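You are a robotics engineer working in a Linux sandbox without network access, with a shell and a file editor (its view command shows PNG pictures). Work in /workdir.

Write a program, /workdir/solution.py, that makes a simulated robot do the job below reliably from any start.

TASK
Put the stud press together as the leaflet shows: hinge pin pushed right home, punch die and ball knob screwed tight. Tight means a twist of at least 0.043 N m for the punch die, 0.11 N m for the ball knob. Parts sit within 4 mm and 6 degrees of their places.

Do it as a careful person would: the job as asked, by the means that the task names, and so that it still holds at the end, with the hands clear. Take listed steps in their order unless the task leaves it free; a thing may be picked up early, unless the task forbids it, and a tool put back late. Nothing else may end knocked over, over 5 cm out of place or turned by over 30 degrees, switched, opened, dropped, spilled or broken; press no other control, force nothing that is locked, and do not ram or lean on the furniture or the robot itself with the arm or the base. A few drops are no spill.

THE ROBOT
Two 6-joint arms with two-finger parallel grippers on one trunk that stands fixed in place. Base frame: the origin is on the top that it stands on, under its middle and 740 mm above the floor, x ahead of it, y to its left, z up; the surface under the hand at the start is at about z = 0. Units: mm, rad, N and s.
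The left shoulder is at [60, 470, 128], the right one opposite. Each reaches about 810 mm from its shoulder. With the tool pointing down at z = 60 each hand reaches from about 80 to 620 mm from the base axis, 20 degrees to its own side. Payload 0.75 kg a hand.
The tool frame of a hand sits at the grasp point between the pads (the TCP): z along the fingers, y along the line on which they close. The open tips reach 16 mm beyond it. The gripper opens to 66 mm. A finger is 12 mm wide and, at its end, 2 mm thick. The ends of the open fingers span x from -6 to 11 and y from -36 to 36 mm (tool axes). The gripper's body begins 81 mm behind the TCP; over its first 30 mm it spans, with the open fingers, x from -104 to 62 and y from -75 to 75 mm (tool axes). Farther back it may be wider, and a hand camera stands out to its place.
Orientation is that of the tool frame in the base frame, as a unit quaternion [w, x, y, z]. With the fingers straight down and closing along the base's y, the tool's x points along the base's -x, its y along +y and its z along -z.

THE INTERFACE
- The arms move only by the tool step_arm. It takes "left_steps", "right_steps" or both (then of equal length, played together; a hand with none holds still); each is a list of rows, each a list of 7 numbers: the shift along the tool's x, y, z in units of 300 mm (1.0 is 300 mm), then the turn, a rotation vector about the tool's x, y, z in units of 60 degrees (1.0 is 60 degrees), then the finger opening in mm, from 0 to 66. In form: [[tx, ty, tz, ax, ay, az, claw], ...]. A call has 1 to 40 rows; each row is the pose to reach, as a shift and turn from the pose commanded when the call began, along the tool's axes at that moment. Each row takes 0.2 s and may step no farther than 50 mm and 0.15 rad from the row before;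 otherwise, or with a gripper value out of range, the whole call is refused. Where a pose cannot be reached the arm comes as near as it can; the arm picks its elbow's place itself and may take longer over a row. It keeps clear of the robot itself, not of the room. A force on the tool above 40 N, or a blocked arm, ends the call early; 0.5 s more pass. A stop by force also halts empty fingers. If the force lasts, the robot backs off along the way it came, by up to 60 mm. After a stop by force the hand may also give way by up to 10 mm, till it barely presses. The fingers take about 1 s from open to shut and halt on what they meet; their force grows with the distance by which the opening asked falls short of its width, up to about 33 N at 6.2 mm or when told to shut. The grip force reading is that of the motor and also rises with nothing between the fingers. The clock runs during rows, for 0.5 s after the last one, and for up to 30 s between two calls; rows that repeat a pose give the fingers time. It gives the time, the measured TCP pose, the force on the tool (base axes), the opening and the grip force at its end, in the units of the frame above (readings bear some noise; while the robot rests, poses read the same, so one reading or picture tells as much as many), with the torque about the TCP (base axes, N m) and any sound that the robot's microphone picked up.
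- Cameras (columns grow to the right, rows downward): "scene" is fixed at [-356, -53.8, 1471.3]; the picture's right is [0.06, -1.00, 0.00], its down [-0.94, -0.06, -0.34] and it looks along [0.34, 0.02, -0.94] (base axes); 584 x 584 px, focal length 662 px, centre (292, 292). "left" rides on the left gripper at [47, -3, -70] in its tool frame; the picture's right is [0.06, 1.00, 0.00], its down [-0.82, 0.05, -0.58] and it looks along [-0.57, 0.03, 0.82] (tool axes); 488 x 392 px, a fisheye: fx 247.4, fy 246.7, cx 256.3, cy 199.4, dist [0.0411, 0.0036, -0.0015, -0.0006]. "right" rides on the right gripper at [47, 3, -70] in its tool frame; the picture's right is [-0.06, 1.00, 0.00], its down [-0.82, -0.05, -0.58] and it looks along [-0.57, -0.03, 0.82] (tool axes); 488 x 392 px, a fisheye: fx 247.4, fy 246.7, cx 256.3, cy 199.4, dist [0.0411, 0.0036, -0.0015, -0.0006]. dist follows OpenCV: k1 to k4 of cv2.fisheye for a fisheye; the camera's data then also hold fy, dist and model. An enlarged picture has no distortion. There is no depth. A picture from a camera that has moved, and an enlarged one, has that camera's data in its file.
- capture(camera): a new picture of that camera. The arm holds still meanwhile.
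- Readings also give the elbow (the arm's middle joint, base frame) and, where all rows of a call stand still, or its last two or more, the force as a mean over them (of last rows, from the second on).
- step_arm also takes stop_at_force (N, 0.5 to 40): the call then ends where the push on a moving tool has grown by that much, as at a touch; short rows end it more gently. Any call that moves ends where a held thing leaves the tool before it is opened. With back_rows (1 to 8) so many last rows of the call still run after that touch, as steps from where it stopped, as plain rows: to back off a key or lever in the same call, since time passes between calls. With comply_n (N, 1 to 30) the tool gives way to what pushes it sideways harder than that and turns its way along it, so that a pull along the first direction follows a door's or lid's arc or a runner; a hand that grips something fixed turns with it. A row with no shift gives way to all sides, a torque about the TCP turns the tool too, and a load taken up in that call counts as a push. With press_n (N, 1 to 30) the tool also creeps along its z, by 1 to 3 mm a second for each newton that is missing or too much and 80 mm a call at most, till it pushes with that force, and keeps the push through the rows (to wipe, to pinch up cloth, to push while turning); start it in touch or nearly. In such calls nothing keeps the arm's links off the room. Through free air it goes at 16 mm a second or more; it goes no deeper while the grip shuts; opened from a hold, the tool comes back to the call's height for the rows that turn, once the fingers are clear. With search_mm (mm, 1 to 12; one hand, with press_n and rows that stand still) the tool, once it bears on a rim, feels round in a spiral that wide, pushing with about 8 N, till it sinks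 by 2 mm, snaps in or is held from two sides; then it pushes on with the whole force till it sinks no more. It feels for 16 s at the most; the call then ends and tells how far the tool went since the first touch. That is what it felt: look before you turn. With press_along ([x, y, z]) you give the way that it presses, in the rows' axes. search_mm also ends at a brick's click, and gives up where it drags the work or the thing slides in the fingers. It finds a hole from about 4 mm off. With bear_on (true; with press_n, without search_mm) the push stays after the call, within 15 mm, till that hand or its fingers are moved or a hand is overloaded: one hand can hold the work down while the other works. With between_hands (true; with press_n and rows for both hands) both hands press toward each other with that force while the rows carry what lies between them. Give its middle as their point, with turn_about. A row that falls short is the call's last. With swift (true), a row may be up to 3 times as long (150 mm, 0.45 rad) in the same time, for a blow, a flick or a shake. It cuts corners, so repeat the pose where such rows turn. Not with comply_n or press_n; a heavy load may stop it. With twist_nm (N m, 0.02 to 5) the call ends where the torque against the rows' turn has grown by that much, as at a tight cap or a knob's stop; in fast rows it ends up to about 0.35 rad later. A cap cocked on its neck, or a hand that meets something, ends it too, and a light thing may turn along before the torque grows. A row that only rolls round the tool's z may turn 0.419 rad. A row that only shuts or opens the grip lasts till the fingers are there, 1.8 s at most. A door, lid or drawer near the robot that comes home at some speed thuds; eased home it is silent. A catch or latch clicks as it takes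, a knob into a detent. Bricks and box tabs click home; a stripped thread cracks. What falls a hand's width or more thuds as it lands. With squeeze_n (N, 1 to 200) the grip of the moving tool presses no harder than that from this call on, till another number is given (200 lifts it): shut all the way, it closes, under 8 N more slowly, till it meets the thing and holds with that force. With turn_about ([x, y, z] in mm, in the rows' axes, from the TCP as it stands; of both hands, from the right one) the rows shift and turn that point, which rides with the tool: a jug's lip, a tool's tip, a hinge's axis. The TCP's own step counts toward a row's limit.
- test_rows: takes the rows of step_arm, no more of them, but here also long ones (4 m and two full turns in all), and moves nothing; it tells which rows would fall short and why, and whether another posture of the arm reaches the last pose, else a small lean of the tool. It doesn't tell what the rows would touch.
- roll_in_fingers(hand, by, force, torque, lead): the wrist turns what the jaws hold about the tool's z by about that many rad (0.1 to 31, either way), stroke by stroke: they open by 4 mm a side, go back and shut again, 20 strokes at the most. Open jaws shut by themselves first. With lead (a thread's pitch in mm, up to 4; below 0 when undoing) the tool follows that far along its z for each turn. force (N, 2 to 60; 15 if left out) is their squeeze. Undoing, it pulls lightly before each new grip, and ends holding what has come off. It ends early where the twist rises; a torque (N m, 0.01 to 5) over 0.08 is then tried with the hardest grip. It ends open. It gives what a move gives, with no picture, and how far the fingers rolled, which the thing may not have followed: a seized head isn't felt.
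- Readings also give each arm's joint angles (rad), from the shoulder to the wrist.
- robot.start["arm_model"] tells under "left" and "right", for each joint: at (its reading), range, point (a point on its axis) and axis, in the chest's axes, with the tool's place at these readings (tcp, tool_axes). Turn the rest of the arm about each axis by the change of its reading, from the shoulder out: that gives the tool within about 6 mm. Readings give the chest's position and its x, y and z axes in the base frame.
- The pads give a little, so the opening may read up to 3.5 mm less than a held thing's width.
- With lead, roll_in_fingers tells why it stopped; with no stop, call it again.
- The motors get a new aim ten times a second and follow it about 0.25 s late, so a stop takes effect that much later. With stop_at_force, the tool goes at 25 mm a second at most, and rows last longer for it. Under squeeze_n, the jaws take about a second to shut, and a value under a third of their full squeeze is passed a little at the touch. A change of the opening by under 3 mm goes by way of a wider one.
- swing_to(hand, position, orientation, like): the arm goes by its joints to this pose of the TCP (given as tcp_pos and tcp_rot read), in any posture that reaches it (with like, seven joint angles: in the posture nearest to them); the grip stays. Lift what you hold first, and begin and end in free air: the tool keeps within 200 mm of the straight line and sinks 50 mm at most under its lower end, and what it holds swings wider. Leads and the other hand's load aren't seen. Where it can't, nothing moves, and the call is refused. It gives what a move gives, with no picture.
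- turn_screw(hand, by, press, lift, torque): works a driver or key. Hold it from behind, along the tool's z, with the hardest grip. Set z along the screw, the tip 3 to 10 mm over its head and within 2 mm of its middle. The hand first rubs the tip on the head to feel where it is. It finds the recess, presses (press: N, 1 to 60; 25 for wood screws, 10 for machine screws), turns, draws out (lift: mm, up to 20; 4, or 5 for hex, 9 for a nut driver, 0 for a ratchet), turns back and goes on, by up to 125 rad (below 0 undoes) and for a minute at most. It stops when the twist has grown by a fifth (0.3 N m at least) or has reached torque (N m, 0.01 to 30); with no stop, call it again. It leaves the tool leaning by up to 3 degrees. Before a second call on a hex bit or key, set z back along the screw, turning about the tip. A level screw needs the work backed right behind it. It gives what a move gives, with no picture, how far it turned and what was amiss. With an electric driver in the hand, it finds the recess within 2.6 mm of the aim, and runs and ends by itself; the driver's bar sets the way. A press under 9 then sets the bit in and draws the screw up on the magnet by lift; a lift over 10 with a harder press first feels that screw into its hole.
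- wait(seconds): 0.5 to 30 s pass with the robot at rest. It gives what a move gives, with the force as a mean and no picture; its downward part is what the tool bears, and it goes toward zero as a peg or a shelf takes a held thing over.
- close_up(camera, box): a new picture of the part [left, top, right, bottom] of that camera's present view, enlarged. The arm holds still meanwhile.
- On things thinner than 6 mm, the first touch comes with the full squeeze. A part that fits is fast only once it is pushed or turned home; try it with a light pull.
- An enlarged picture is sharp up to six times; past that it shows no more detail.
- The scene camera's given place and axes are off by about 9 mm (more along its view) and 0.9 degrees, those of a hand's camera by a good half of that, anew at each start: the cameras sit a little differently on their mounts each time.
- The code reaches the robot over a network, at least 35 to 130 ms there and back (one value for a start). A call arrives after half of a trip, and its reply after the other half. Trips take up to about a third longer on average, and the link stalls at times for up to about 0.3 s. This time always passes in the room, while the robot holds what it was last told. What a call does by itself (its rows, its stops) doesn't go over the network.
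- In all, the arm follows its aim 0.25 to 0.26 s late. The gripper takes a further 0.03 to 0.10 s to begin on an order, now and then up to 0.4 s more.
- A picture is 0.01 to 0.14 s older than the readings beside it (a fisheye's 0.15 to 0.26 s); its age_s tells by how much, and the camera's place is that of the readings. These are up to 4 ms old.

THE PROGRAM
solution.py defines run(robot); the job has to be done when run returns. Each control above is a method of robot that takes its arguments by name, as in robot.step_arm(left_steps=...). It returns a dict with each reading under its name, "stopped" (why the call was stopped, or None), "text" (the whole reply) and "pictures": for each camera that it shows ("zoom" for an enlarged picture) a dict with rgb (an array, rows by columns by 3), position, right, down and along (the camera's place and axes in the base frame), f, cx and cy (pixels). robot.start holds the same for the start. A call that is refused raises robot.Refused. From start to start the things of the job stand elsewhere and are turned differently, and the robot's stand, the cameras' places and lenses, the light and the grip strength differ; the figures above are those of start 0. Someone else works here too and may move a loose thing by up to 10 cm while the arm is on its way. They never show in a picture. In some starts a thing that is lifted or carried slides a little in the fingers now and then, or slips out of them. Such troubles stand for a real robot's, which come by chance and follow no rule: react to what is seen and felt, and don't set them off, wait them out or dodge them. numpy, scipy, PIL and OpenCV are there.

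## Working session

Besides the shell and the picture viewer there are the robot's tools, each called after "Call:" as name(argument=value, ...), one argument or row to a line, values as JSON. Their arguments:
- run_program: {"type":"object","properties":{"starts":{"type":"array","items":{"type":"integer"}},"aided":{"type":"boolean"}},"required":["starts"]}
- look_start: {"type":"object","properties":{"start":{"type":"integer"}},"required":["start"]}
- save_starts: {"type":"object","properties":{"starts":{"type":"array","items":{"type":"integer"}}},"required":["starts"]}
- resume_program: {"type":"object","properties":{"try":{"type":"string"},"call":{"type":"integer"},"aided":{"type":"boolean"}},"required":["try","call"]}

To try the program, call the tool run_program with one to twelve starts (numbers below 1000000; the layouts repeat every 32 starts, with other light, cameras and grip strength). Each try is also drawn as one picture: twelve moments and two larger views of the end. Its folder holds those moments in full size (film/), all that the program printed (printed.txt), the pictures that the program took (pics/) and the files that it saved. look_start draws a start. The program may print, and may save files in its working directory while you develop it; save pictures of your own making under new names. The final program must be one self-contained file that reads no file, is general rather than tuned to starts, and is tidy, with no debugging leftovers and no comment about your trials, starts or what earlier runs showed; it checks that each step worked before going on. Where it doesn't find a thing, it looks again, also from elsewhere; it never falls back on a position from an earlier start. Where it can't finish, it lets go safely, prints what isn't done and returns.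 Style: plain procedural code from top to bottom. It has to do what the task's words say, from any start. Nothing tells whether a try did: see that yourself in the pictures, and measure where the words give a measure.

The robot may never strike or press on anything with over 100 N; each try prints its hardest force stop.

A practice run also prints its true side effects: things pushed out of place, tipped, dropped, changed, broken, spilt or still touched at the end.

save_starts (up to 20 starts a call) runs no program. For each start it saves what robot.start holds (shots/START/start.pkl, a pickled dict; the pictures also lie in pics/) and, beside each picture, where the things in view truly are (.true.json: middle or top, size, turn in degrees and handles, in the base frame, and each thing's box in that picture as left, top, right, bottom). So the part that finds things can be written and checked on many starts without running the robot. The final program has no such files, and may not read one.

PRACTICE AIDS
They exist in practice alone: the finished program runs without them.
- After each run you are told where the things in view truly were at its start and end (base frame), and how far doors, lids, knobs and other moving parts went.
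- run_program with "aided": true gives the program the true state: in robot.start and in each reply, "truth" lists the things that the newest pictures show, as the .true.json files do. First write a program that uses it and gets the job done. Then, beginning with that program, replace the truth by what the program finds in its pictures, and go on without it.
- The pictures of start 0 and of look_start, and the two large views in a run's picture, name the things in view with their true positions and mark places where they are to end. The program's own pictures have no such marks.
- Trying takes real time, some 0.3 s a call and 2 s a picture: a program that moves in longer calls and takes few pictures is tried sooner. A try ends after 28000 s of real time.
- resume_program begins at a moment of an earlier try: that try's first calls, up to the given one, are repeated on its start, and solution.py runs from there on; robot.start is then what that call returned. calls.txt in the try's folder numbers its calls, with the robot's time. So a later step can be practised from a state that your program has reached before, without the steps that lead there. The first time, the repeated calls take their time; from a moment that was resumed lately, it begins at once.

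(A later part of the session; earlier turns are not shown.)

```bash
cd /workdir && cat src/d_image.py src/e_things.py
```

```text
# ---------------------------------------------------------------- pictures

TABLE_GREEN = np.array([79.0, 100.0, 82.0])


def project(view, X):
    """Array coordinates of points given in the camera's axes."""
    lens = view["lens"]
    if lens.get("model") == "fisheye":
        r = np.hypot(X[..., 0], X[..., 1]) + 1e-9
        t, k = np.arctan2(r, X[..., 2]), lens["dist"]
        s = t * (1 + t ** 2 * (k[0] + t ** 2 * (k[1] + t ** 2 * (k[2] + t ** 2 * k[3])))) / r
        s = np.where(t < 1.35, s, 1e3)
    else:
        s = 1 / np.maximum(X[..., 2], 1e-3)
    return np.stack([lens["cx"] - 0.5 + lens["f"] * s * X[..., 0],
                     lens["cy"] - 0.5 + lens.get("fy", lens["f"]) * s * X[..., 1]], -1)


def pixel_rays(view, uv):
    """Directions, in the camera's axes, of array coordinates."""
    lens, uv = view["lens"], np.asarray(uv, float)
    x = (uv[..., 0] + 0.5 - lens["cx"]) / lens["f"]
    y = (uv[..., 1] + 0.5 - lens["cy"]) / lens.get("fy", lens["f"])
    if lens.get("model") != "fisheye":
        return unit(np.stack([x, y, np.ones_like(x)], -1))
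    bent, k = np.hypot(x, y) + 1e-12, lens["dist"]
    t = bent
    for _ in range(6):
        t = bent / (1 + t ** 2 * (k[0] + t ** 2 * (k[1] + t ** 2 * (k[2] + t ** 2 * k[3]))))
    return np.stack([x / bent * np.sin(t), y / bent * np.sin(t), np.cos(t)], -1)


def in_picture(view, uv, margin=3):
    rows, columns = view["rgb"].shape[:2]
    inside = np.all((uv > margin) & (uv < [columns - 1 - margin, rows - 1 - margin]), -1)
    if view["lens"].get("model") == "fisheye":
        inside &= norm(uv - [view["lens"]["cx"], view["lens"]["cy"]]) < 262 - margin
    return inside


def sample(image, uv):
    flat = np.clip(uv, -9, 9999).reshape(-1, 2).astype(np.float32)
    padded = np.pad(flat, ((0, -len(flat) % 1024 + 1024), (0, 0))).reshape(-1, 1024, 2)
    values = cv2.remap(image, padded, None, cv2.INTER_LINEAR, borderMode=cv2.BORDER_REPLICATE)
    return values.reshape(-1, *image.shape[2:])[:len(flat)].reshape(uv.shape[:-1] + image.shape[2:])


def ramp(x, low, high):
    return np.clip((x - low) / (high - low), 0, 1)


def balanced(rgb, greens):
    """The picture without its camera's colour cast; `greens` collects how that camera shows the table."""
    rgb = cv2.GaussianBlur(np.asarray(rgb, np.float32), (0, 0), 0.6)
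    c = rgb[::3, ::3].reshape(-1, 3)
    c = c[(c[:, 1] > 1.08 * np.maximum(c[:, 0], c[:, 2])) & (c[:, 1] > 35)]
    if len(c) > 1500:
        greens.append(np.median(c, 0))
    return rgb * np.float32(TABLE_GREEN / np.median(greens or [TABLE_GREEN], 0))


def blue(c):
    r, g, b = np.moveaxis(c, -1, 0)
    return ramp((b - r) / (b + r + 20), 0.04, 0.17) * ramp((b - g) / (b + g + 20), -0.025, 0.055)


def white(c):
    return ramp(c.min(-1), 95, 125) * ramp(c.min(-1) / (c.max(-1) + 1), 0.7, 0.8)


def red(c):
    return ramp((c[..., 0] - c[..., 1]) / (c[..., 0] + c[..., 1] + 15), 0.2, 0.4)


def brass(c):
    r, g, b = np.moveaxis(c, -1, 0)
    return ramp((g - b) / (g + b + 10), 0.27, 0.42) * ramp(r / (g + 1), 0.75, 0.95)


def grey(c):
    r, g, b = np.moveaxis(c, -1, 0)
    return ramp((2 * g - r - b) / (g + 15), 0.24, 0.12) * ramp(np.abs(r - b) / (r + b + 30), 0.22, 0.12)


def dark(c):
    return grey(c) * ramp(c[..., 1], 140, 105)


def shiny(c):
    return ramp(c[..., 1], 100, 150) * ramp(c[..., 2] / (c[..., 0] + 1), 0.45, 0.7) * ramp(c[..., 0] / (c[..., 1] + 1), 0.8, 0.9)


def find_edges(view, uv, normal, reach, tint):
    """Looks along each normal for an edge: its distance in pixels and how sure it is.

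    With a tint, the edge must lead from that colour to another; else any contrast will do.
    """
    steps = np.arange(-reach - 3, reach + 3.1, 0.5)
    along = np.stack([-normal[:, 1], normal[:, 0]], 1)[:, None]
    line = uv[:, None] + steps[:, None] * normal[:, None]
    sides = [sample(view["rgb"], line + k * along) for k in (-1.2, 0, 1.2)]
    colour = sum(sides) / 3
    slope = norm(colour[:, 7:-5] - colour[:, 5:-7])
    askew = norm(sides[0] - sides[2])[:, 6:-6] / 2.4
    level = colour.mean(2)[:, 6:-6] + 30
    score = ramp(slope / level, 0.015, 0.2) * ramp(askew / (slope + 1e-3), 0.9, 0.4)
    if tint:
        share = tint(colour)
        score = np.sqrt(score) * np.maximum(share[:, 2:-10] - share[:, 10:-2], 0)
    peak = (slope >= np.roll(slope, 1, 1)) & (slope > np.roll(slope, -1, 1))
    peak[:, [0, -1]] = False
    score = score * peak * in_picture(view, line[:, 6:-6])
    steps, rows = steps[6:-6], np.arange(len(uv))
    strength = slope / (slope.max(1, keepdims=True) + 1e-6)
    best = np.argmax(score * (0.5 + strength) * np.exp(-0.7 * (steps / reach) ** 2), 1).clip(1, len(steps) - 2)
    a, b, c = slope[rows, best - 1], slope[rows, best], slope[rows, best + 1]
    return steps[best] + 0.25 * np.clip((a - c) / np.minimum(a - 2 * b + c, -1e-6), -1, 1), score[rows, best]


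def edge_terms(view, camera, model, T, reach, screens=()):
    """How the model at T misses the picture's edges: pixels, their rate per nudge of T, sureness."""
    eye = camera[:3, 3]
    points, along, out = contour(model, apply(inv(T), eye))
    points, along, out = apply(T, points), along @ T[:3, :3].T, out @ T[:3, :3].T
    back = inv(camera)
    uv = project(view, apply(back, points))
    keep = in_picture(view, uv) & (ray_depth(screens, eye, points) > 0.99)
    points, along, out, uv = points[keep], along[keep], out[keep], uv[keep]
    if not len(points):
        return np.zeros(0), np.zeros((0, 6)), np.zeros(0), uv
    run = project(view, apply(back, points + 0.1 * along)) - uv
    step = (project(view, apply(back, points + 0.1 * out)) - uv) / 0.1
    normal = unit(np.stack([-run[:, 1], run[:, 0]], 1))
    gain = np.sum(normal * step, 1)
    normal *= np.sign(gain)[:, None]
    miss, sure = find_edges(view, uv, normal, reach, model.get("tint"))
    rate = np.abs(gain)[:, None] * np.hstack([out, np.cross(points - T[:3, 3], out)])
    return miss, rate, sure, uv + normal * miss[:, None]


def pixels_per_mm(view, camera, point):
    return view["lens"]["f"] / norm(point - camera[:3, 3])


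def fit_edges(views, cameras, screens, model, T, doubt, reaches, slack=0.01, guess=None):
    """Moves the model from T onto the edges in the views; `doubt` is the covariance of the guess (T by default).

    Edges are sought within each of the `reaches` (mm) in turn; each camera may be off by `slack` mm.
    Returns the pose, the information that the edges gave and the share of the outline found.
    """
    count, guess = len(views), T if guess is None else guess
    belief = np.diag([0] * 6 + [slack ** -2] * 3 * count)
    belief[:6, :6] = np.linalg.inv(doubt)
    own = np.zeros((count, 3))
    for reach in reaches:
        rows = []
        for k, (view, camera) in enumerate(zip(views, cameras)):
            scale = pixels_per_mm(view, camera, apply(T, model["middle"]))
            pixels = int(np.clip(reach * scale, 2, 24) + 0.5)
            miss, rate, sure, _ = edge_terms(view, camera, model, shift(*own[k]) @ T, pixels, screens[k])
            noise = max(0.5, pixels / 6, 0.12 * scale)
            rate = np.hstack([rate, np.kron(np.eye(count)[k], rate[:, :3])])
            trust = sure * min(1.0, 40 / max(1, sure.sum()))
            rows.append(np.column_stack([miss / noise, sure, trust, rate / noise]))
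        rows = np.vstack(rows)
        miss, sure, trust, rate = *rows.T[:3], rows[:, 3:]
        pull, step = belief @ np.append(offset(T, guess), -own), np.zeros(len(belief))
        for width in (2.5, 1.5, 1.0, 1.0):
            weight = trust / (1 + ((miss - rate @ step) / width) ** 2) ** 1.5
            known = (rate * weight[:, None]).T @ rate + belief
            step = np.linalg.solve(known, rate.T @ (weight * miss) + pull)
        T, own = nudge(T, step[:6]), own + step[6:].reshape(-1, 3)
    gained = known[:6, :6] - belief[:6, :6] - known[:6, 6:] @ np.linalg.solve(known[6:, 6:], known[6:, :6])
    found = (sure > 0.15) & (np.abs(miss - rate @ step) < 2.4)
    return T, gained, found.sum() / max(len(miss), 12)


def edge_layers(rgb, spread, heed=1.0):
    """For twelve directions of the normal, how clear an edge lies within `spread` pixels."""
    level = np.log(rgb + 25)
    gx, gy = cv2.Sobel(level, -1, 1, 0, scale=0.125), cv2.Sobel(level, -1, 0, 1, scale=0.125)
    c, s = (gx * gx - gy * gy) @ np.ones(3, np.float32), (gx * gy) @ np.full(3, 2, np.float32)
    power = np.hypot(c, s) + 1e-6
    strength = heed * np.sqrt(ramp(np.sqrt(power), 0.02, 0.16)) / power ** 3
    disc = cv2.getStructuringElement(cv2.MORPH_ELLIPSE, (2 * spread + 1,) * 2)
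    layers = []
    for x, y, _ in heading(np.arange(12) * np.pi / 6).tolist():
        agreeing = np.maximum(c * x + s * y, 0)
        layer = cv2.dilate(strength * agreeing * agreeing * agreeing, disc)
        layers.append(cv2.blur(layer, (spread // 2 * 2 + 1,) * 2))
    return np.array(layers) - 0.7 * np.mean(layers, 0)


def layer_of(normal):
    return np.round(azimuth(normal) * 12 / np.pi).astype(int) % 12


# ---------------------------------------------------------------- the things and the room

# The frame's axes: x to its front, y to its left, z up the ram's axis from the table.
SIDEWAYS = aimed(-EY, EX)
ANVIL_TOP, HEAD_BOTTOM, HEAD_TOP = 35.1, 99.9, 149.7
HINGE = np.array([-53.6, 0.0, 198.3])
FRAME_MIDDLE = shift(-35, 0, 0)
CHEEK = [(-38, 148), arc(HINGE[0], HINGE[2], 12.9, 3, 177, 15), (-69.4, 148)]
FRAME = [prism([arc(37, 34, 18, 0, 90, 15), arc(-107, 34, 18, 90, 180, 15), arc(-107, -34, 18, 180, 270, 15),
                arc(37, -34, 18, 270, 360, 15)], 1.8, 15.4, bevel=2),
         prism([(-119.2, 12), (-48.9, 12), (-72, 35.8), (-74, 43.8), arc(-58, 92.1, 16, 180, 100, 20), (-16.3, 114),
                (-16.3, 149.4), arc(-81, 119.4, 30, 90, 175, 17)], -15.1, 15.1, SIDEWAYS, 1),
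         rod(18.8, HEAD_BOTTOM, HEAD_TOP, bevel=0.6),
         prism(CHEEK, 5.4, 15.3, SIDEWAYS, 0.5), prism(CHEEK, -15.3, -5.4, SIDEWAYS, 0.5)]
FRAME_OUTLINE = shape(FRAME, 4, tint=blue)
FRAME_HOLES = [(5.4, shift(0, 0, ANVIL_TOP)), (8.4, shift(0, 0, HEAD_TOP)), (8.4, aimed(-EZ, EX, HEAD_BOTTOM * EZ))]
FRAME_HOLES += [(4.1, aimed(side * EY, EX, HINGE + side * 15.3 * EY)) for side in (-1, 1)]

# A round part's z is its axis, with the end that is low or goes in first at 0; the knob's 0 is its middle.
# Its `colours` each reach up to a height on that axis.
# The lever's origin is its eye; its x points to the bend and its y to the side to which it bends.
STUD = aimed(heading(30 * DEG), EZ, (186.3, 62.7, 0))
LEVER = [arc(0, 0, 10.1, 90, 270, 15), (80.8, -10), (189.8, 56.6), (182.8, 68.8), (75.1, 10)]


def tray(x, y):
    """The floor and the rim of a tray with these half sizes."""
    rims = [((-x, -y), (4.5 - x, y)), ((x - 4.5, -y), (x, y)), ((-x, -y), (x, 4.5 - y)), ((-x, y - 4.5), (x, y))]
    return [block((-x, -y, 0), (x, y, 6))] + [block((*a, 0), (*b, 11)) for a, b in rims]


MODELS = {
    "frame": shape(FRAME + [rod(17.8, 15, ANVIL_TOP)], 2.5, FRAME_HOLES, inner=True),
    "cup": shape([rod(5, 0, 16, bevel=1.2), rod(11, 15, 28.8, bevel=0.8)], 1.5, inner=True, colours=[(brass, 99)]),
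    "spring": shape([rod(11.1, 0, 30, bevel=1.2)], 1.5, [(8.8, shift(0, 0, 28.8)), (8.8, aimed(-EZ, EX, 1.2 * EZ))],
                    colours=[(grey, 99)]),
    "ram": shape([rod(8, 0, 88.5, bevel=0.8), rod(13.6, 87.7, 95.8, bevel=0.6)], 2, inner=True, colours=[(grey, 99)]),
    "punch": shape([rod(2.95, 1.2, 10, bevel=0.3), rod(2.1, 0.5, 2), rod(7.55, 9, 28.2, bevel=0.2), rod(5.8, 20, 30.2)], 1.2,
                   inner=True, colours=[(brass, 99)]),
    "pin": shape([rod(3.9, 0, 41, bevel=2), rod(7.85, 38.6, 56.2, bevel=0.6)], 1.5, inner=True,
                 colours=[(shiny, 38), (dark, 99)]),
    "knob": shape([rod(16.45, -16.45, 16.45, bevel=16.44)], 2, colours=[(red, 99)]),
    "lever": shape([prism(LEVER, -5, 5), rod(3.85, -1, 11, STUD, 1)], 3,
                   [(4.2, shift(0, 0, 5)), (4.2, aimed(-EZ, EX, -5 * EZ))], inner=True, colours=[(grey, 99)]),
    "die tray": shape(tray(112.5, 80) + [block((-40, -60, 6), (80, 60, 46)), block((-95, -20, 6), (-65, 20, 14)),
                                        rod(7.5, 46, 58, shift(-15, -35, 0), 0.8)], 5,
                      [(8.4, shift(55, 35, 46)), (4.4, shift(55, -35, 46)), (7.9, shift(-80, 0, 14))], inner=True),
    "lever tray": shape(tray(140, 95) + [block((x - 5, -62, 6), (x + 5, 62, 18)) for x in (-50, 80)]
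                        + [rod(3, 6, 18, shift(-92, 55, 0))], 6, inner=True),
    "leaflet": shape([prism([(0, 0), (193, 0), (147, 267), (140, 267)], -210, 210, SIDEWAYS)], 5,
                     tint=white),
}

TABLE = [block((-900, -1200, -300), (1200, 1200, 0))]
ROOM = [block((-900, 600, 0), (1200, 1200, 1500)), block((660, -1200, 0), (1200, 1200, 1500)),
        rod(48, 0, 130), rod(38, 0, 1500), block((-120, -34, 0), (0, 34, 1500))]
ROOM += [rod(radius, 0, height, standing(*SHOULDER[hand][:2])) for hand in HANDS
         for radius, height in ((112, 25), (70, 170))]

# Until they are found, these things count as filling all the room that they may take.
UNSEEN = {"frame": [block((40, -150, 0), (350, 170, 215))], "die tray": [block((-100, 0, 0), (350, 420, 105))],
          "lever tray": [block((-100, -400, 0), (350, 0, 45))],
          "leaflet": [prism([(285, 0), (600, 0), (600, 270), (430, 270)], -360, 360, SIDEWAYS)]}

# Where each part belongs, in the frame's axes and in the leaflet's order. The lever rests on the ram.
LEVER_PLACE = shift(*HINGE) @ SIDEWAYS @ turn(EZ, -1.1 * DEG)
PLACES = {"cup": shift(0, 0, ANVIL_TOP - 15), "spring": shift(0, 0, HEAD_TOP), "ram": shift(0, 0, 92),
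          "punch": aimed(-EZ, EX, 100.5 * EZ), "lever": LEVER_PLACE, "pin": aimed(EY, EX, HINGE - 23.3 * EY),
          "knob": LEVER_PLACE @ STUD @ shift(0, 0, 15)}

# The poses of the things that are known, the last poses of those that have gone, and the parts on the frame.
world, mislaid, mounted = {}, {}, []


def note_frame(T):
    """Notes the frame's pose, and with it those of the parts on it."""
    world.update({name: T @ PLACES[name] for name in mounted}, frame=T)


def place_of(name):
    return world["frame"] @ PLACES[name]


def forget(name):
    """Notes that a thing is no longer where it was."""
    if name in world:
        mislaid[name] = world.pop(name)
    if name in mounted:
        mounted.remove(name)


def obstacles(skip=(), unseen=True):
    """The solids of the room and of the things on the table."""
    solids = ROOM + TABLE * ("table" not in skip)
    solids += [solid for name in UNSEEN if unseen and name not in world for solid in UNSEEN[name]]
    return solids + [solid for name, T in world.items() if name not in skip for solid in placed(MODELS[name]["solids"], T)]


# How far the middle of the fingers lies beside the TCP.
PAD_X = 2.5


def hand_limbs(opening):
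    """The hand as tapered rods in the tool's axes: two ends and two radii each."""
    limbs = [((x, -62, -80), (x, 62, -80), 15, 15) for x in (-8, 8)]
    limbs += [((0, -42, -108), (0, 42, -108), 27, 27), ((0, 0, -125), (0, 0, -200), 36, 42),
              ((25, 0, -89), (51, 0, -87), 7, 14), ((-42, 0, -128), (-84, 0, -122), 18, 31)]
    for side in (-1, 1):
        tip, root = side * (opening / 2 + 1.2), side * (opening / 2 + 17)
        limbs += [((PAD_X + 3.8 * x, tip, 14), (PAD_X + 17 * x, root, -55), 2, 10) for x in (-1, 0, 1)]
    return limbs


def hand_balls(opening):
    balls = []
    for a, b, ra, rb in hand_limbs(opening):
        count = int(norm(np.subtract(a, b)) / (0.6 * (ra + rb))) + 2
        balls.append(np.linspace((*a, ra), (*b, rb), count))
    return np.vstack(balls)


def finger_solids(gap):
    """The two fingers, a little enlarged, in the tool's axes."""
    return [block((-6.5 - 0.28 * up, gap / 2 - 0.5, 17 - up), (6.5 + 0.28 * up, gap / 2 + 3 + 0.4 * up, 25 - up), T)
            for up in (8, 16, 24, 32, 40, 48, 56, 64, 72, 80) for T in standing(PAD_X, 0, 0, np.array([0, np.pi]))]


def limb_solid(a, b, radius):
    T = aimed(np.subtract(b, a), (0.3, 0.5, 0.7), a)
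    return rod(radius, -radius, norm(np.subtract(b, a)) + radius, T, radius - 0.1)


def arm_solids(hand, skip=()):
    """The arm where it stands, with what it holds."""
    arm = arms[hand]
    elbow, wrist, T = arm_points(hand, arm.q + arm.errors[JOINT_LINKS])
    solids = [limb_solid(a, b, (ra + 2 * rb) / 3) for a, b, ra, rb in hand_limbs(arm.gap)]
    if arm.held and arm.held not in skip:
        solids += placed(MODELS[arm.held]["solids"], arm.grip)
    return placed(solids, T) + [limb_solid(SHOULDER[hand], elbow, 42), limb_solid(elbow, wrist, 42)]


def other(hand):
    return HANDS[1 - HANDS.index(hand)]


def surroundings(hand, skip=()):
    return obstacles(skip) + ([] if other(hand) in skip else arm_solids(other(hand), skip))


def clearance(hand, q, solids, opening=None, load=None):
    """How far the arm keeps from the solids in each posture, up to 30 mm.

    `load` is the name of a held thing and its pose in the tool's axes.
    """
    elbow, wrist, T = arm_points(hand, np.atleast_2d(q) + arms[hand].errors[JOINT_LINKS])
    balls = hand_balls(arms[hand].opening if opening is None else opening)
    if load:
        rim = MODELS[load[0]]["edges"][:, :3]
        balls = np.vstack([balls, np.pad(apply(load[1], rim[::len(rim) // 60 + 1]), ((0, 0), (0, 1)))])
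    share = np.linspace(0, 1, 8)[:, None]
    links = [elbow[:, None] + (wrist - elbow)[:, None] * share,
             elbow[:, None] + (SHOULDER[hand] - elbow)[:, None] * share[1:4]]
    points = np.concatenate([apply(T, balls[:, :3])] + links, 1)
    radii = np.append(balls[:, 3], [42.0] * 11)
    gaps = np.zeros(points.shape[:2])
    for group, far in ((radii <= 10, 40), (radii > 10, 72)):
        gaps[:, group] = distance_to(solids, points[:, group].reshape(-1, 3), far).reshape(len(T), -1)
    return np.minimum((gaps - radii).min(1), 30)
```

```bash
cd /workdir && cat src/a_math.py src/b_arm.py; cat dev/harness.py dev/pintrial.py dev/all.py dev/build.py dev/ed.py
```

```text
"""Puts the stud press together: cup die, spring, ram, punch die, lever, hinge pin, ball knob.

Lengths are in mm, angles in rad, poses are 4 x 4 matrices in the base frame.
"""
from contextlib import suppress
from types import SimpleNamespace

import cv2
import numpy as np
from scipy.spatial.transform import Rotation

HANDS = ("left", "right")
EX, EY, EZ = np.eye(3)
DEG = np.pi / 180


# ---------------------------------------------------------------- poses

def unit(v):
    v = np.asarray(v, float)
    return v / np.maximum(np.linalg.norm(v, axis=-1, keepdims=True), 1e-12)


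def norm(v):
    return np.linalg.norm(v, axis=-1)


def wrap(angle):
    return (angle + np.pi) % (2 * np.pi) - np.pi


def heading(angle):
    return np.stack([np.cos(angle), np.sin(angle), 0 * np.asarray(angle, float)], -1)


def azimuth(v):
    return np.arctan2(v[..., 1], v[..., 0])


def rotation(vector):
    return cv2.Rodrigues(np.array(vector, float))[0]


def rotvec(R):
    return Rotation.from_matrix(R[..., :3, :3]).as_rotvec()


def pose(R=np.eye(3), p=(0, 0, 0)):
    T = np.zeros(np.broadcast_shapes(np.shape(R)[:-2], np.shape(p)[:-1]) + (4, 4))
    T[..., :3, :3], T[..., :3, 3], T[..., 3, 3] = R, p, 1
    return T


def shift(x, y, z):
    return pose(p=np.stack(np.broadcast_arrays(x, y, z), -1))


def turn(axis, angle):
    """The turn, or an array of turns, about a unit axis through the origin."""
    K, angle = np.cross(np.eye(3), axis), np.asarray(angle, float)[..., None, None]
    return pose(np.eye(3) + np.sin(angle) * K + (1 - np.cos(angle)) * (K @ K))


SPINS = turn(EZ, np.arange(0, 360, 10) * DEG)


def standing(x, y, z=0.0, yaw=0.0):
    return shift(x, y, z) @ turn(EZ, yaw)


def aimed(z, x, p=(0, 0, 0)):
    """The pose at p with this z axis, and its x axis as near to x as can be."""
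    z = unit(z)
    y = unit(np.cross(z, x))
    return pose(np.stack(np.broadcast_arrays(np.cross(y, z), y, z), -1), p)


def inv(T):
    R = np.swapaxes(T[..., :3, :3], -1, -2)
    return pose(R, -(R @ T[..., :3, 3:])[..., 0])


def apply(T, points):
    """The points, given in the axes of T (or of each T), in the outer axes."""
    moved = np.asarray(points, float) @ np.swapaxes(T[..., :3, :3], -1, -2)
    return moved + (T[..., None, :3, 3] if T.ndim > 2 and np.ndim(points) > 1 else T[..., :3, 3])


def nudge(T, d):
    """T shifted by d[:3] and turned by d[3:] about its own origin, in the outer axes."""
    return pose(rotation(d[3:]) @ T[:3, :3], T[:3, 3] + d[:3])


def offset(A, B):
    """The nudge that takes pose A to pose B."""
    return np.concatenate([B[..., :3, 3] - A[..., :3, 3], rotvec(B @ inv(A))], -1)


def between(A, B, share):
    return nudge(A, offset(A, B) * share)


def angle_between(a, b):
    return np.arccos(np.clip(np.dot(unit(a), unit(b)), -1, 1))


def carry(arm):
    """Maps a nudge at one point to the nudge of a point that lies this far from it."""
    M = np.eye(6)
    M[:3, 3:] = np.cross(np.eye(3), arm).T
    return M


# ---------------------------------------------------------------- the arms and their errors

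SHOULDER = {"left": np.array([60.0, 470.0, 128.0]), "right": np.array([60.0, -470.0, 128.0])}
JOINT_SIGN = {"left": np.array([-1, 1, 1, -1, 1, -1.0]), "right": np.ones(6)}
UPPER_ARM, FOREARM, HAND_LENGTH, CRANK = 305.9, 299.9, 199.8, 0.1961
JOINT_LOW = np.array([-2.4, -1.7, 0.55, -2.95, 0.2, -2.95])
JOINT_HIGH = np.array([2.4, 1.15, 2.95, 2.95, 2.12, 2.95])
STIFFNESS = np.array([65.0, 265.0, 227.0, 32.0, 55.0, 10.4])  # N m / rad
WRIST_FRICTION = 0.09  # N m

# From shoulder to TCP: (turns or slides, axis, joint, fixed value, how far off it may be).
CHAIN = [(0, 0, None, 0, 1.0), (0, 1, None, 0, 1.0), (0, 2, None, 0, 1.0),
         (1, 0, None, 0, 0.003), (1, 1, None, 0, 0.003), (1, 2, 0, 0, 0.03),
         (1, 0, None, 0, 0.002), (1, 1, 1, CRANK, 0.02), (0, 2, None, UPPER_ARM, 1.0),
         (1, 0, None, 0, 0.002), (1, 1, 2, -CRANK, 0.02), (0, 2, None, FOREARM, 1.0),
         (1, 2, 3, 0, 0.05), (1, 0, None, 0, 0.002), (1, 1, 4, 0, 0.04),
         (1, 0, None, 0, 0.002), (1, 2, 5, 0, 0.05), (0, 2, None, HAND_LENGTH, 0.3)]
JOINT_LINKS = [i for i, link in enumerate(CHAIN) if link[2] is not None]
MOUNT_DOUBT = [5.0] * 3 + [0.008] * 3
ARM_DOUBT = np.array([link[4] for link in CHAIN] + MOUNT_DOUBT)


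def chain_pose(hand, q, errors):
    """The TCP at motor angles q, and its nudge for a unit of each error."""
    R, p = np.eye(3), SHOULDER[hand]
    axes, points = [], []
    for (turns, axis, joint, value, _), error in zip(CHAIN, errors):
        value = value + error + (0 if joint is None else q[joint])
        axes.append(R[:, axis])
        points.append(p)
        if turns:
            R = R @ rotation(np.eye(3)[axis] * value)
        else:
            p = p + R[:, axis] * value
    axes = np.array(axes)
    turning = np.array([[link[0]] for link in CHAIN])
    moves = np.where(turning, np.cross(axes, p - np.array(points)), axes)
    return pose(R, p), np.hstack([moves, axes * turning]).T


def arm_points(hand, q):
    """Elbow, wrist and TCP pose of the ideal arm, for one posture or an array of them."""
    q = np.moveaxis(q, -1, 0)
    T = turn(EZ, q[0])
    elbow = SHOULDER[hand] + (T @ turn(EY, q[1] + CRANK))[..., :3, 2] * UPPER_ARM
    T = T @ turn(EY, q[1] + q[2])
    wrist = elbow + T[..., :3, 2] * FOREARM
    T = T @ turn(EZ, q[3]) @ turn(EY, q[4]) @ turn(EZ, q[5])
    return elbow, wrist, pose(T[..., :3, :3], wrist + T[..., :3, 2] * HAND_LENGTH)


def ideal_pose(hand, q):
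    return arm_points(hand, q)[2]


def ideal_joints(hand, T):
    """The ideal arm's angles for T, with the elbow up; a straight arm where T is too far."""
    d = T[..., :3, 3] - HAND_LENGTH * T[..., :3, 2] - SHOULDER[hand]
    far = np.clip(norm(d), 30, UPPER_ARM + FOREARM - 0.01)
    rise = np.arctan2(norm(d[..., :2]), d[..., 2])
    upper = rise - np.arccos((UPPER_ARM ** 2 + far ** 2 - FOREARM ** 2) / (2 * UPPER_ARM * far))
    fore = rise + np.arccos((FOREARM ** 2 + far ** 2 - UPPER_ARM ** 2) / (2 * FOREARM * far))
    M = turn(EY, -fore) @ turn(EZ, -azimuth(d)) @ T
    return np.stack([azimuth(d), upper - CRANK, fore - upper + CRANK,
                     np.arctan2(M[..., 1, 2], M[..., 0, 2]), np.arccos(np.clip(M[..., 2, 2], -1, 1)),
                     np.arctan2(M[..., 2, 1], -M[..., 2, 0])], -1)


def joint_room(hand, q):
    """How far each posture is from the ends of the joints' ranges and from above the shoulder."""
    wrist = arm_points(hand, q)[1] - SHOULDER[hand]
    out = np.sum(wrist * heading(q[..., 0]), -1)
    return np.minimum(np.minimum(q - JOINT_LOW, JOINT_HIGH - q).min(-1), (out - 110) / 300)


arms = {hand: SimpleNamespace(errors=np.zeros(len(ARM_DOUBT)), play=np.zeros(6), drag=np.full(6, 0.9),
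                              opening=66.0, held=None, way_out=None, greens=[]) for hand in HANDS}


def tool_pose(hand, q=None):
    """Where the TCP truly is, by what is known of the arm's errors."""
    return chain_pose(hand, arms[hand].q if q is None else q, arms[hand].errors)[0]


def rough_joints(hand, T):
    """Motor angles for T, or an array of poses, to about a millimetre."""
    return ideal_joints(hand, T) - arms[hand].errors[JOINT_LINKS]


def exact_joints(hand, T):
    q = rough_joints(hand, T)
    for _ in range(2):
        reached, rates = chain_pose(hand, q, arms[hand].errors)
        q = q + np.clip(np.linalg.lstsq(rates[:, JOINT_LINKS], offset(reached, T), rcond=1e-6)[0], -0.1, 0.1)
    return q


def motor_angles(hand, reply):
    """The motor angles that agree best with the rounded readings of joints and TCP."""
    q = np.delete(reply[hand + "_joint angles"], 2) * JOINT_SIGN[hand]
    read = pose(Rotation.from_quat(np.roll(reply[hand + "_tcp_rot"], -1)).as_matrix(), reply[hand + "_tcp_pos"])
    reached, rates = chain_pose(hand, q, np.zeros(len(CHAIN)))
    weight = 1 / np.array([0.1] * 3 + [6e-4] * 3 + [3e-4] * 6)
    A, b = np.vstack([rates[:, JOINT_LINKS], np.eye(6)]), np.append(offset(reached, read), np.zeros(6))
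    return q + np.linalg.lstsq(A * weight[:, None], b * weight, rcond=None)[0]

import sys,traceback
DEV=SimpleNamespace(n=0,t=0,truth={},last=None,t0=time.time(),depth=0,cps=0)
def fm(x):
    if isinstance(x,(float,np.floating)): return round(float(x),2)
    if isinstance(x,np.ndarray): return x.round(1).tolist() if x.size<8 else 'at'+str(x[:3,3].round(1).tolist()) if x.shape==(4,4) else f'<{x.shape}>'
    if isinstance(x,(list,tuple)): return [fm(y) for y in x] if len(x)<14 else '<list>'
    if isinstance(x,dict): return '<d>'
    if isinstance(x,SimpleNamespace): return '<g>'
    if isinstance(x,np.bool_): return bool(x)
    return x
def log(*a):
    with open('log.txt','a') as f: print(f'[{DEV.n} {DEV.t:.0f}s]'+' '*DEV.depth,*[fm(x) for x in a],file=f)
NAMES={'stud press frame':'frame','cup die':'cup','return spring':'spring','press lever':'lever','hinge pin':'pin','punch die':'punch','ball knob':'knob','stud press leaflet':'leaflet'}
def _note(r):
    for t in r.get('truth') or []: DEV.truth[NAMES.get(t['name'],t['name'])]=t
    if 't' in r: DEV.t=r['t']
    DEV.last=r
def extra(r): return [l for l in r['text'].split('\n') if l and not l.strip().startswith(('stops so far','left_','right_','chest','t:','left joints','right joints'))]
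class Proxy:
    def __init__(s,r): s.r=r; s.start=r.start; s.Refused=r.Refused; _note(r.start)
    def __getattr__(s,k):
        def f(**kw):
            if DEV.t>DEV.max_t: raise Abort('out of time')
            DEV.n+=1
            try: r=getattr(s.r,k)(**kw)
            except s.Refused as e: log('REFUSED',k,e,chain()); raise
            _note(r)
            if 'left_tcp_pos' in r:
                with open('moves.pkl','ab') as f: pickle.dump((DEV.n,k,kw,{a:b for a,b in r.items() if a not in('pictures','truth','text')}),f)
            if k not in('capture','close_up') and (extra(r) or r.get('stopped')): log('   >',k,str({a:b for a,b in kw.items() if 'steps' not in a}),r.get('stopped'),str([x for x in extra(r) if not r.get('stopped') or r['stopped'][:30] not in x]))
            return r
        return f
def chain(): return '>'.join(f.name for f in traceback.extract_stack() if f.name in globals() and f.name not in('run','finish','assemble','chain','g'))
class Abort(BaseException): pass
DEV.max_setbacks=4; DEV.max_t=2300; DEV.setbacks=0
def _sb(s,m):
    Exception.__init__(s,m); log('!!! SETBACK',m,chain()); DEV.setbacks+=1
    if DEV.setbacks>=DEV.max_setbacks: raise Abort('too many setbacks')
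Setback.__init__=_sb
_as_view=as_view
def as_view(hand,picture):
    v=_as_view(hand,picture); v['n']=DEV.n
    os.makedirs('views',exist_ok=True)
    pickle.dump(dict(v,rgb=picture['rgb'],truth=dict(DEV.truth),world=dict(world),arms={h:dict(vars(a)) for h,a in arms.items()}),open(f'views/{DEV.n:04d}.pkl','wb'))
    return v
def checkpoint(tag,**more):
    pickle.dump(dict(n=DEV.n,arms={h:vars(a) for h,a in arms.items()},world=world,survey=vars(survey),truth=DEV.truth,more=more,mounted=list(mounted),mislaid=mislaid),open(f'cp_{tag}.pkl','wb')); log('CHECKPOINT',tag,'call',DEV.n,'real',round(time.time()-DEV.t0),'cpu',round(time.process_time()))
def restore(path):
    d=pickle.load(open(path,'rb')); DEV.n=d['n']; DEV.truth=d['truth']
    for h in HANDS: vars(arms[h]).update(d['arms'][h])
    world.clear(); world.update(d['world']); vars(survey).update(d['survey']); mounted[:]=d.get('mounted',[]); mislaid.update(d.get('mislaid',{}))
    return d['more']
def st(h,tag='',ref=None):
    a=arms[h]; T=tool_pose(h); F=world['frame']
    log(tag,h[0],'tcp(frame)',apply(inv(F),T[:3,3]).round(1),'lag',(offset(T,tool_pose(h,a.goal))*[1,1,1,57,57,57]).round(1),'F',(a.force@F[:3,:3]).round(1),'T',(a.torque@F[:3,:3]).round(2),'gap',a.gap,a.squeeze)
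def true_frame():
    t=DEV.truth['frame']; return standing(*t['centre'][:2],0,(t['yaw']-90)*DEG)@inv(FRAME_MIDDLE)
def start(robot,cp=None):
    link.robot=Proxy(robot)
    if 'left_tcp_pos' in robot.start: take_readings(robot.start)
    S=pickle.load(open(os.path.dirname(cp)+'/lens.pkl','rb')) if cp else {h:{k:v for k,v in robot.start['pictures'][h].items() if k!='rgb'} for h in HANDS}
    DEV.lens=S; pickle.dump(S,open('lens.pkl','wb'))
    if cp:
        m=restore(cp)
        if "left_tcp_pos" in robot.start: take_readings(robot.start)
        return m
    for h in HANDS: as_view(h,robot.start['pictures'][h])
def report(h):
    log(h,'offs',(arms[h].errors[JOINT_LINKS]*57.3).round(2),'mount',(arms[h].errors[-6:]*[1,1,1,57,57,57]).round(1),'frame err',(offset(true_frame(),world['frame'])[[0,1,5]]*[1,1,57]).round(1) if 'frame' in DEV.truth else '',str([(round(float(s['share']),2),round(float(s['misfit']),1)) for s in survey.sightings if s['hand']==h]))
def tr(n):
    if n not in DEV.truth or 'frame' not in DEV.truth: return ''
    t=DEV.truth[n]; return f"TRUE {t['centre']} in frame {apply(inv(true_frame()),t['centre']).round(1).tolist()} yaw {t['yaw']} tilt {t['tilt']}"
def rel(*names):
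    link.robot.capture(camera='scene')
    for n in names: log('   ',n,tr(n))
def held(h):
    a=arms[h]
    if not a.held: return ''
    o=off_place(a.held,held_pose(h)); return f"{a.held} aside {o[0]:.1f} gap {o[1]:.1f} tilt {o[2]/DEG:.1f} lag {(offset(tool_pose(h),tool_pose(h,a.goal))[:3]@world['frame'][:3,:3]).round(1)} fingers {a.gap}"
def traced(name,after=lambda r,*a,**k: r,enter=False):
    f=globals()[name]
    def g(*a,**k):
        if enter: log('>>',name,*[x for x in a if not isinstance(x,(np.ndarray,SimpleNamespace)) or getattr(x,'size',99)<4]); DEV.depth+=1
        try: r=f(*a,**k)
        finally: DEV.depth-=enter
        if after: log(name,after(r,*a,**k))
        return r
    globals()[name]=g
    for k_,v in STEPS.items():
        if v is f: STEPS[k_]=g
def where(n):
    if n not in world: return None
    o=off_place(n,world[n]) if n in PLACES else (99,0,0)
    return (apply(world[n],MODELS[n]['middle']),'z',world[n][:3,2].round(2).tolist(),f'aside {o[0]:.1f} gap {o[1]:.1f} tilt {o[2]/DEG:.1f}' if o[0]<25 else '',tr(n))
traced('spot',lambda r,n,*a,**k:str((n,[(round(float(x[1]),2),round(float(x[2]),2),apply(x[3],MODELS[n]['middle']).round().tolist()) for x in r[:2]])))
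traced('look_closely',lambda r,n,*a:(n,r,where(n)))
traced('inspect',lambda r,n,*a:(n,r,where(n)))
traced('still_there',lambda r,n,*a:(n,r))
traced('search_frame',lambda r,*a:(r,round(float(survey.sightings[-1]['share']),2) if r else '',(world['frame']@PIVOT)[:2,3] if r else '',azimuth(world['frame'][:3,0])/DEG if r else ''))
traced('choose_grasp',lambda r,n,T:(n,r[0],(r[2].price,r[2].opening,'tool z',r[1][:3,2]) if r[2] else ''))
traced('plan_frame',lambda r:(r[0],r[1]/DEG,r[2]))
traced('take',lambda r,h,*a:(arms[h].gap,arms[h].squeeze),True)
traced('gauge',lambda r,h,*a,**k:held(h))
traced('hover',lambda r,h,*a,**k:held(h))
traced('feed',lambda r,h,*a,**k:held(h))
traced('press_on',lambda r,h,*a,**k:held(h))
traced('thread_in',lambda r,h,*a,**k:held(h),True)
traced('slot_lever',lambda r,h,*a,**k:held(h),True)
traced('roll',lambda r,h,a,*b,**k:(h,a,'q5',arms[h].q[5],'T',float(arms[h].torque@tool_pose(h)[:3,2]),'gap',arms[h].gap,arms[h].squeeze,'tcp',apply(inv(world['frame']),tool_pose(h)[:3,3])))
traced('ram_lift'); traced('show_hole',lambda r,h:r/DEG); traced('circle',lambda r,h,t,a,rad:(h,rad))
traced('find_hole',lambda r,*a:None if r is None else r.round(2).tolist())
for _n in 'seek set_frame drag_frame turn_frame restage put_down locate screw_home clear_hands let_go bring fit_cup fit_spring fit_ram fit_punch fit_lever fit_pin fit_knob'.split(): traced(_n,None,True)
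def checkpointed(name,tag):
    f=globals()[name]
    def g(*a,**k):
        r=f(*a,**k); DEV.cps+=1; checkpoint(tag(*a)); return r
    globals()[name]=g
_look_round=look_round
def look_round():
    first='leaflet' not in world; _look_round()
    if first: report('left'); report('right'); checkpoint('seen')
checkpointed('set_frame',lambda:'frame')
_note_frame=note_frame
def note_frame(T):
    _note_frame(T)
    if sys._getframe(1).f_code.co_name=='assemble': checkpoint(mounted[-1])
_home_in=home_in
def home_in(name,views,guesses,shifts,doubt,cameras=None,slack=1.0):
    T,sh=_home_in(name,views,guesses,shifts,doubt,cameras,slack)
    if len(views)<=2:
        log('     fit',name,[v['n'] for v in views],round(float(sh),2),'moved',(offset(guesses[0],T)*[1,1,1,57,57,57]).round(1))
        os.makedirs('fits',exist_ok=True)
        for v,c in zip(views,cameras or [camera_pose(v) for v in views]): cv2.imwrite(f'fits/{v["n"]:04d}_{name}.jpg',draw(v,c,[(MODELS[name],T)],1,scr=screens(v,[name])))
    return T,sh
_settle=settle
def settle(hand,target,within=0.8,tries=6,weights=(1,1,1),pivot=np.eye(4)):
    n=DEV.n; m0=offset(tool_pose(hand)@pivot,target@pivot); r=_settle(hand,target,within,tries,weights,pivot); m=offset(tool_pose(hand)@pivot,target@pivot)
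    with open('settle.txt','a') as f: print(n,hand[0],within,tries,DEV.n-n,r,round(norm(m0[:3]*weights),1),round(norm(m[:3]*weights),1),arms[hand].drag.round(2),file=f)
    return r
def whole(robot,cp=None):
    start(robot,cp)
    try: finish(robot)
    except Abort as e: log('ABORT',str(e)); print('ABORT',e); DEV.max_t=1e9
    except Exception: log(traceback.format_exc()); print(traceback.format_exc()[-300:])
    log('END',mounted,'real',round(time.time()-DEV.t0),'cpu',round(time.process_time())); rel(*PLACES)
def both(paths):
    global send
    keep,rows=send,{}
    def fake(hand,r,**o): rows.setdefault(hand,[]).extend(r); return dict(stopped=None)
    send=fake
    try:
        for h,p in paths.items(): drive(h,p,lean=True)
    finally: send=keep
    n=max(map(len,rows.values())); rows={h:r+r[-1:]*(n-len(r)) for h,r in rows.items()}
    if len(rows)==1: return send(*list(rows.items())[0])
    r=send('left',rows['left'],right_steps=rows['right'])
    if r['stopped']:
        for a in arms.values(): a.goal=a.q
    return r
def one_round(kind,holder,pinner,place,k,centre):
    N=32; t=np.arange(1,N+1); ph=link.dice.uniform(0,6.28)
    rad=(2.2,3.2,2.2,4.2,3,2)[k%6]*np.sin(np.pi*t/N)**0.7
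    spiral=[exact_joints(holder,centre@shift(r*np.cos(a),r*np.sin(a),0)@inv(arms[holder].grip)) for r,a in zip(np.nan_to_num(rad),ph+t*2*np.pi/10.7)]
    P=place_of('pin'); g0=arms[pinner].goal; up=np.minimum(t/4,1)
    def blend(qs): return [g0+(q-g0)*u for q,u in zip(qs,up)]
    tw=0.14*np.sin(t*2*np.pi/8)
    if kind=='A': paths={pinner:blend([pin_push(pinner,4)]*N),holder:spiral}
    if kind=='B': paths={pinner:blend([pin_push(pinner,4,a) for a in tw])}
    if kind=='C': paths={pinner:blend([pin_push(pinner,4,a) for a in tw]),holder:spiral}
    if kind=='D': paths={pinner:blend([exact_joints(pinner,tool_for(pinner,P,gap_left(pinner)-10))]*N),holder:spiral}
    if kind=='F': paths={pinner:blend([pin_push(pinner,3+2.5*np.cos(a)) for a in t*2*np.pi/4]),holder:spiral}
    if kind=='G':
        T=tool_for(pinner,P,gap_left(pinner)-2); w=1.5*np.sin(np.pi*t/N)**0.5
        paths={pinner:blend([pushing(pinner,moved(T,*P[:3,:2]@[r*np.cos(a),r*np.sin(a)]),-4*P[:3,2],T[:3,3]) for r,a in zip(np.nan_to_num(w),t*2*np.pi/6)]),holder:spiral}
    both(paths)
def run_pin_through(holder,pinner,place):
    checkpoint('pinline'); P=place_of('pin'); hinge=apply(world['frame'],HINGE)
    kinds=[] if getattr(DEV,'tried',0) else list(link.dice.permutation(list('ABCDFG')))*2
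    DEV.tried=1
    for kind in kinds:
        centre=place@shift(*link.dice.normal(0,0.6,2),0)
        settle(holder,centre@inv(arms[holder].grip),0.6,3,pivot=arms[holder].grip)
        gaps=[gap_left(pinner)]
        for k in range(4):
            one_round(kind,holder,pinner,place,k,centre); gaps.append(gap_left(pinner))
            if gaps[-1]<13: break
        log('TRIAL',kind,np.array(gaps),held(pinner))
        for k in range(5):
            if gap_left(pinner)>30.5: break
            a=exact_joints(pinner,tool_for(pinner,P,32.5)); T=tool_for(pinner,P,32)
            if k: a=pushing(pinner,T,(0.8*k)*P[:3,2],T[:3,3])
            drive(pinner,np.linspace(arms[pinner].goal,a,10)[1:],lean=True)
            if k>=1 and gap_left(pinner)<30.5: circle(holder,place@inv(arms[holder].grip),place[:3,2],1.5)
        slide(pinner,tool_pose(pinner),5,lean=True)
        if gap_left(pinner)<29.5: log('TRIAL stuck',held(pinner)); break
        if gap_left(pinner)>36.5:
            slide(pinner,tool_for(pinner,P,44),3); thread_in(pinner,38.6,9,(hinge+28*P[:3,2],48),[pinner])
    for k in range(10):
        if gap_left(pinner)<12: return
        one_round('CFG'[k%3],holder,pinner,place,k,place); log('FINAL','CFG'[k%3],held(pinner))
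    raise Setback("the pin does not go through the lever")
DEV.max_t=2500
def run(robot): whole(robot)
def run(robot): whole(robot)
import glob,sys
s=''.join(open(f).read() for f in sorted(glob.glob('/workdir/src/[a-z]_*.py')))
if len(sys.argv)>1: s+=''.join(open(f'/workdir/dev/{n}.py').read() for n in ['tools','harness']+sys.argv[1:])
compile(s,'solution.py','exec'); open('/workdir/solution.py','w').write(s); print(len(s.split('\n')),'lines')
def sub(f,a,b,n=1):
    f='/workdir/'+f; s=open(f).read(); assert s.count(a)>=1,(f,a); open(f,'w').write(s.replace(a,b) if n==0 else s.replace(a,b,n))
def cut(f,a,b,new):
    f='/workdir/'+f; s=open(f).read(); i=s.index(a); j=s.index(b,i+1) if b else len(s); open(f,'w').write(s[:i]+new+s[j:])
def add(f,t): open('/workdir/'+f,'a').write(t)
```

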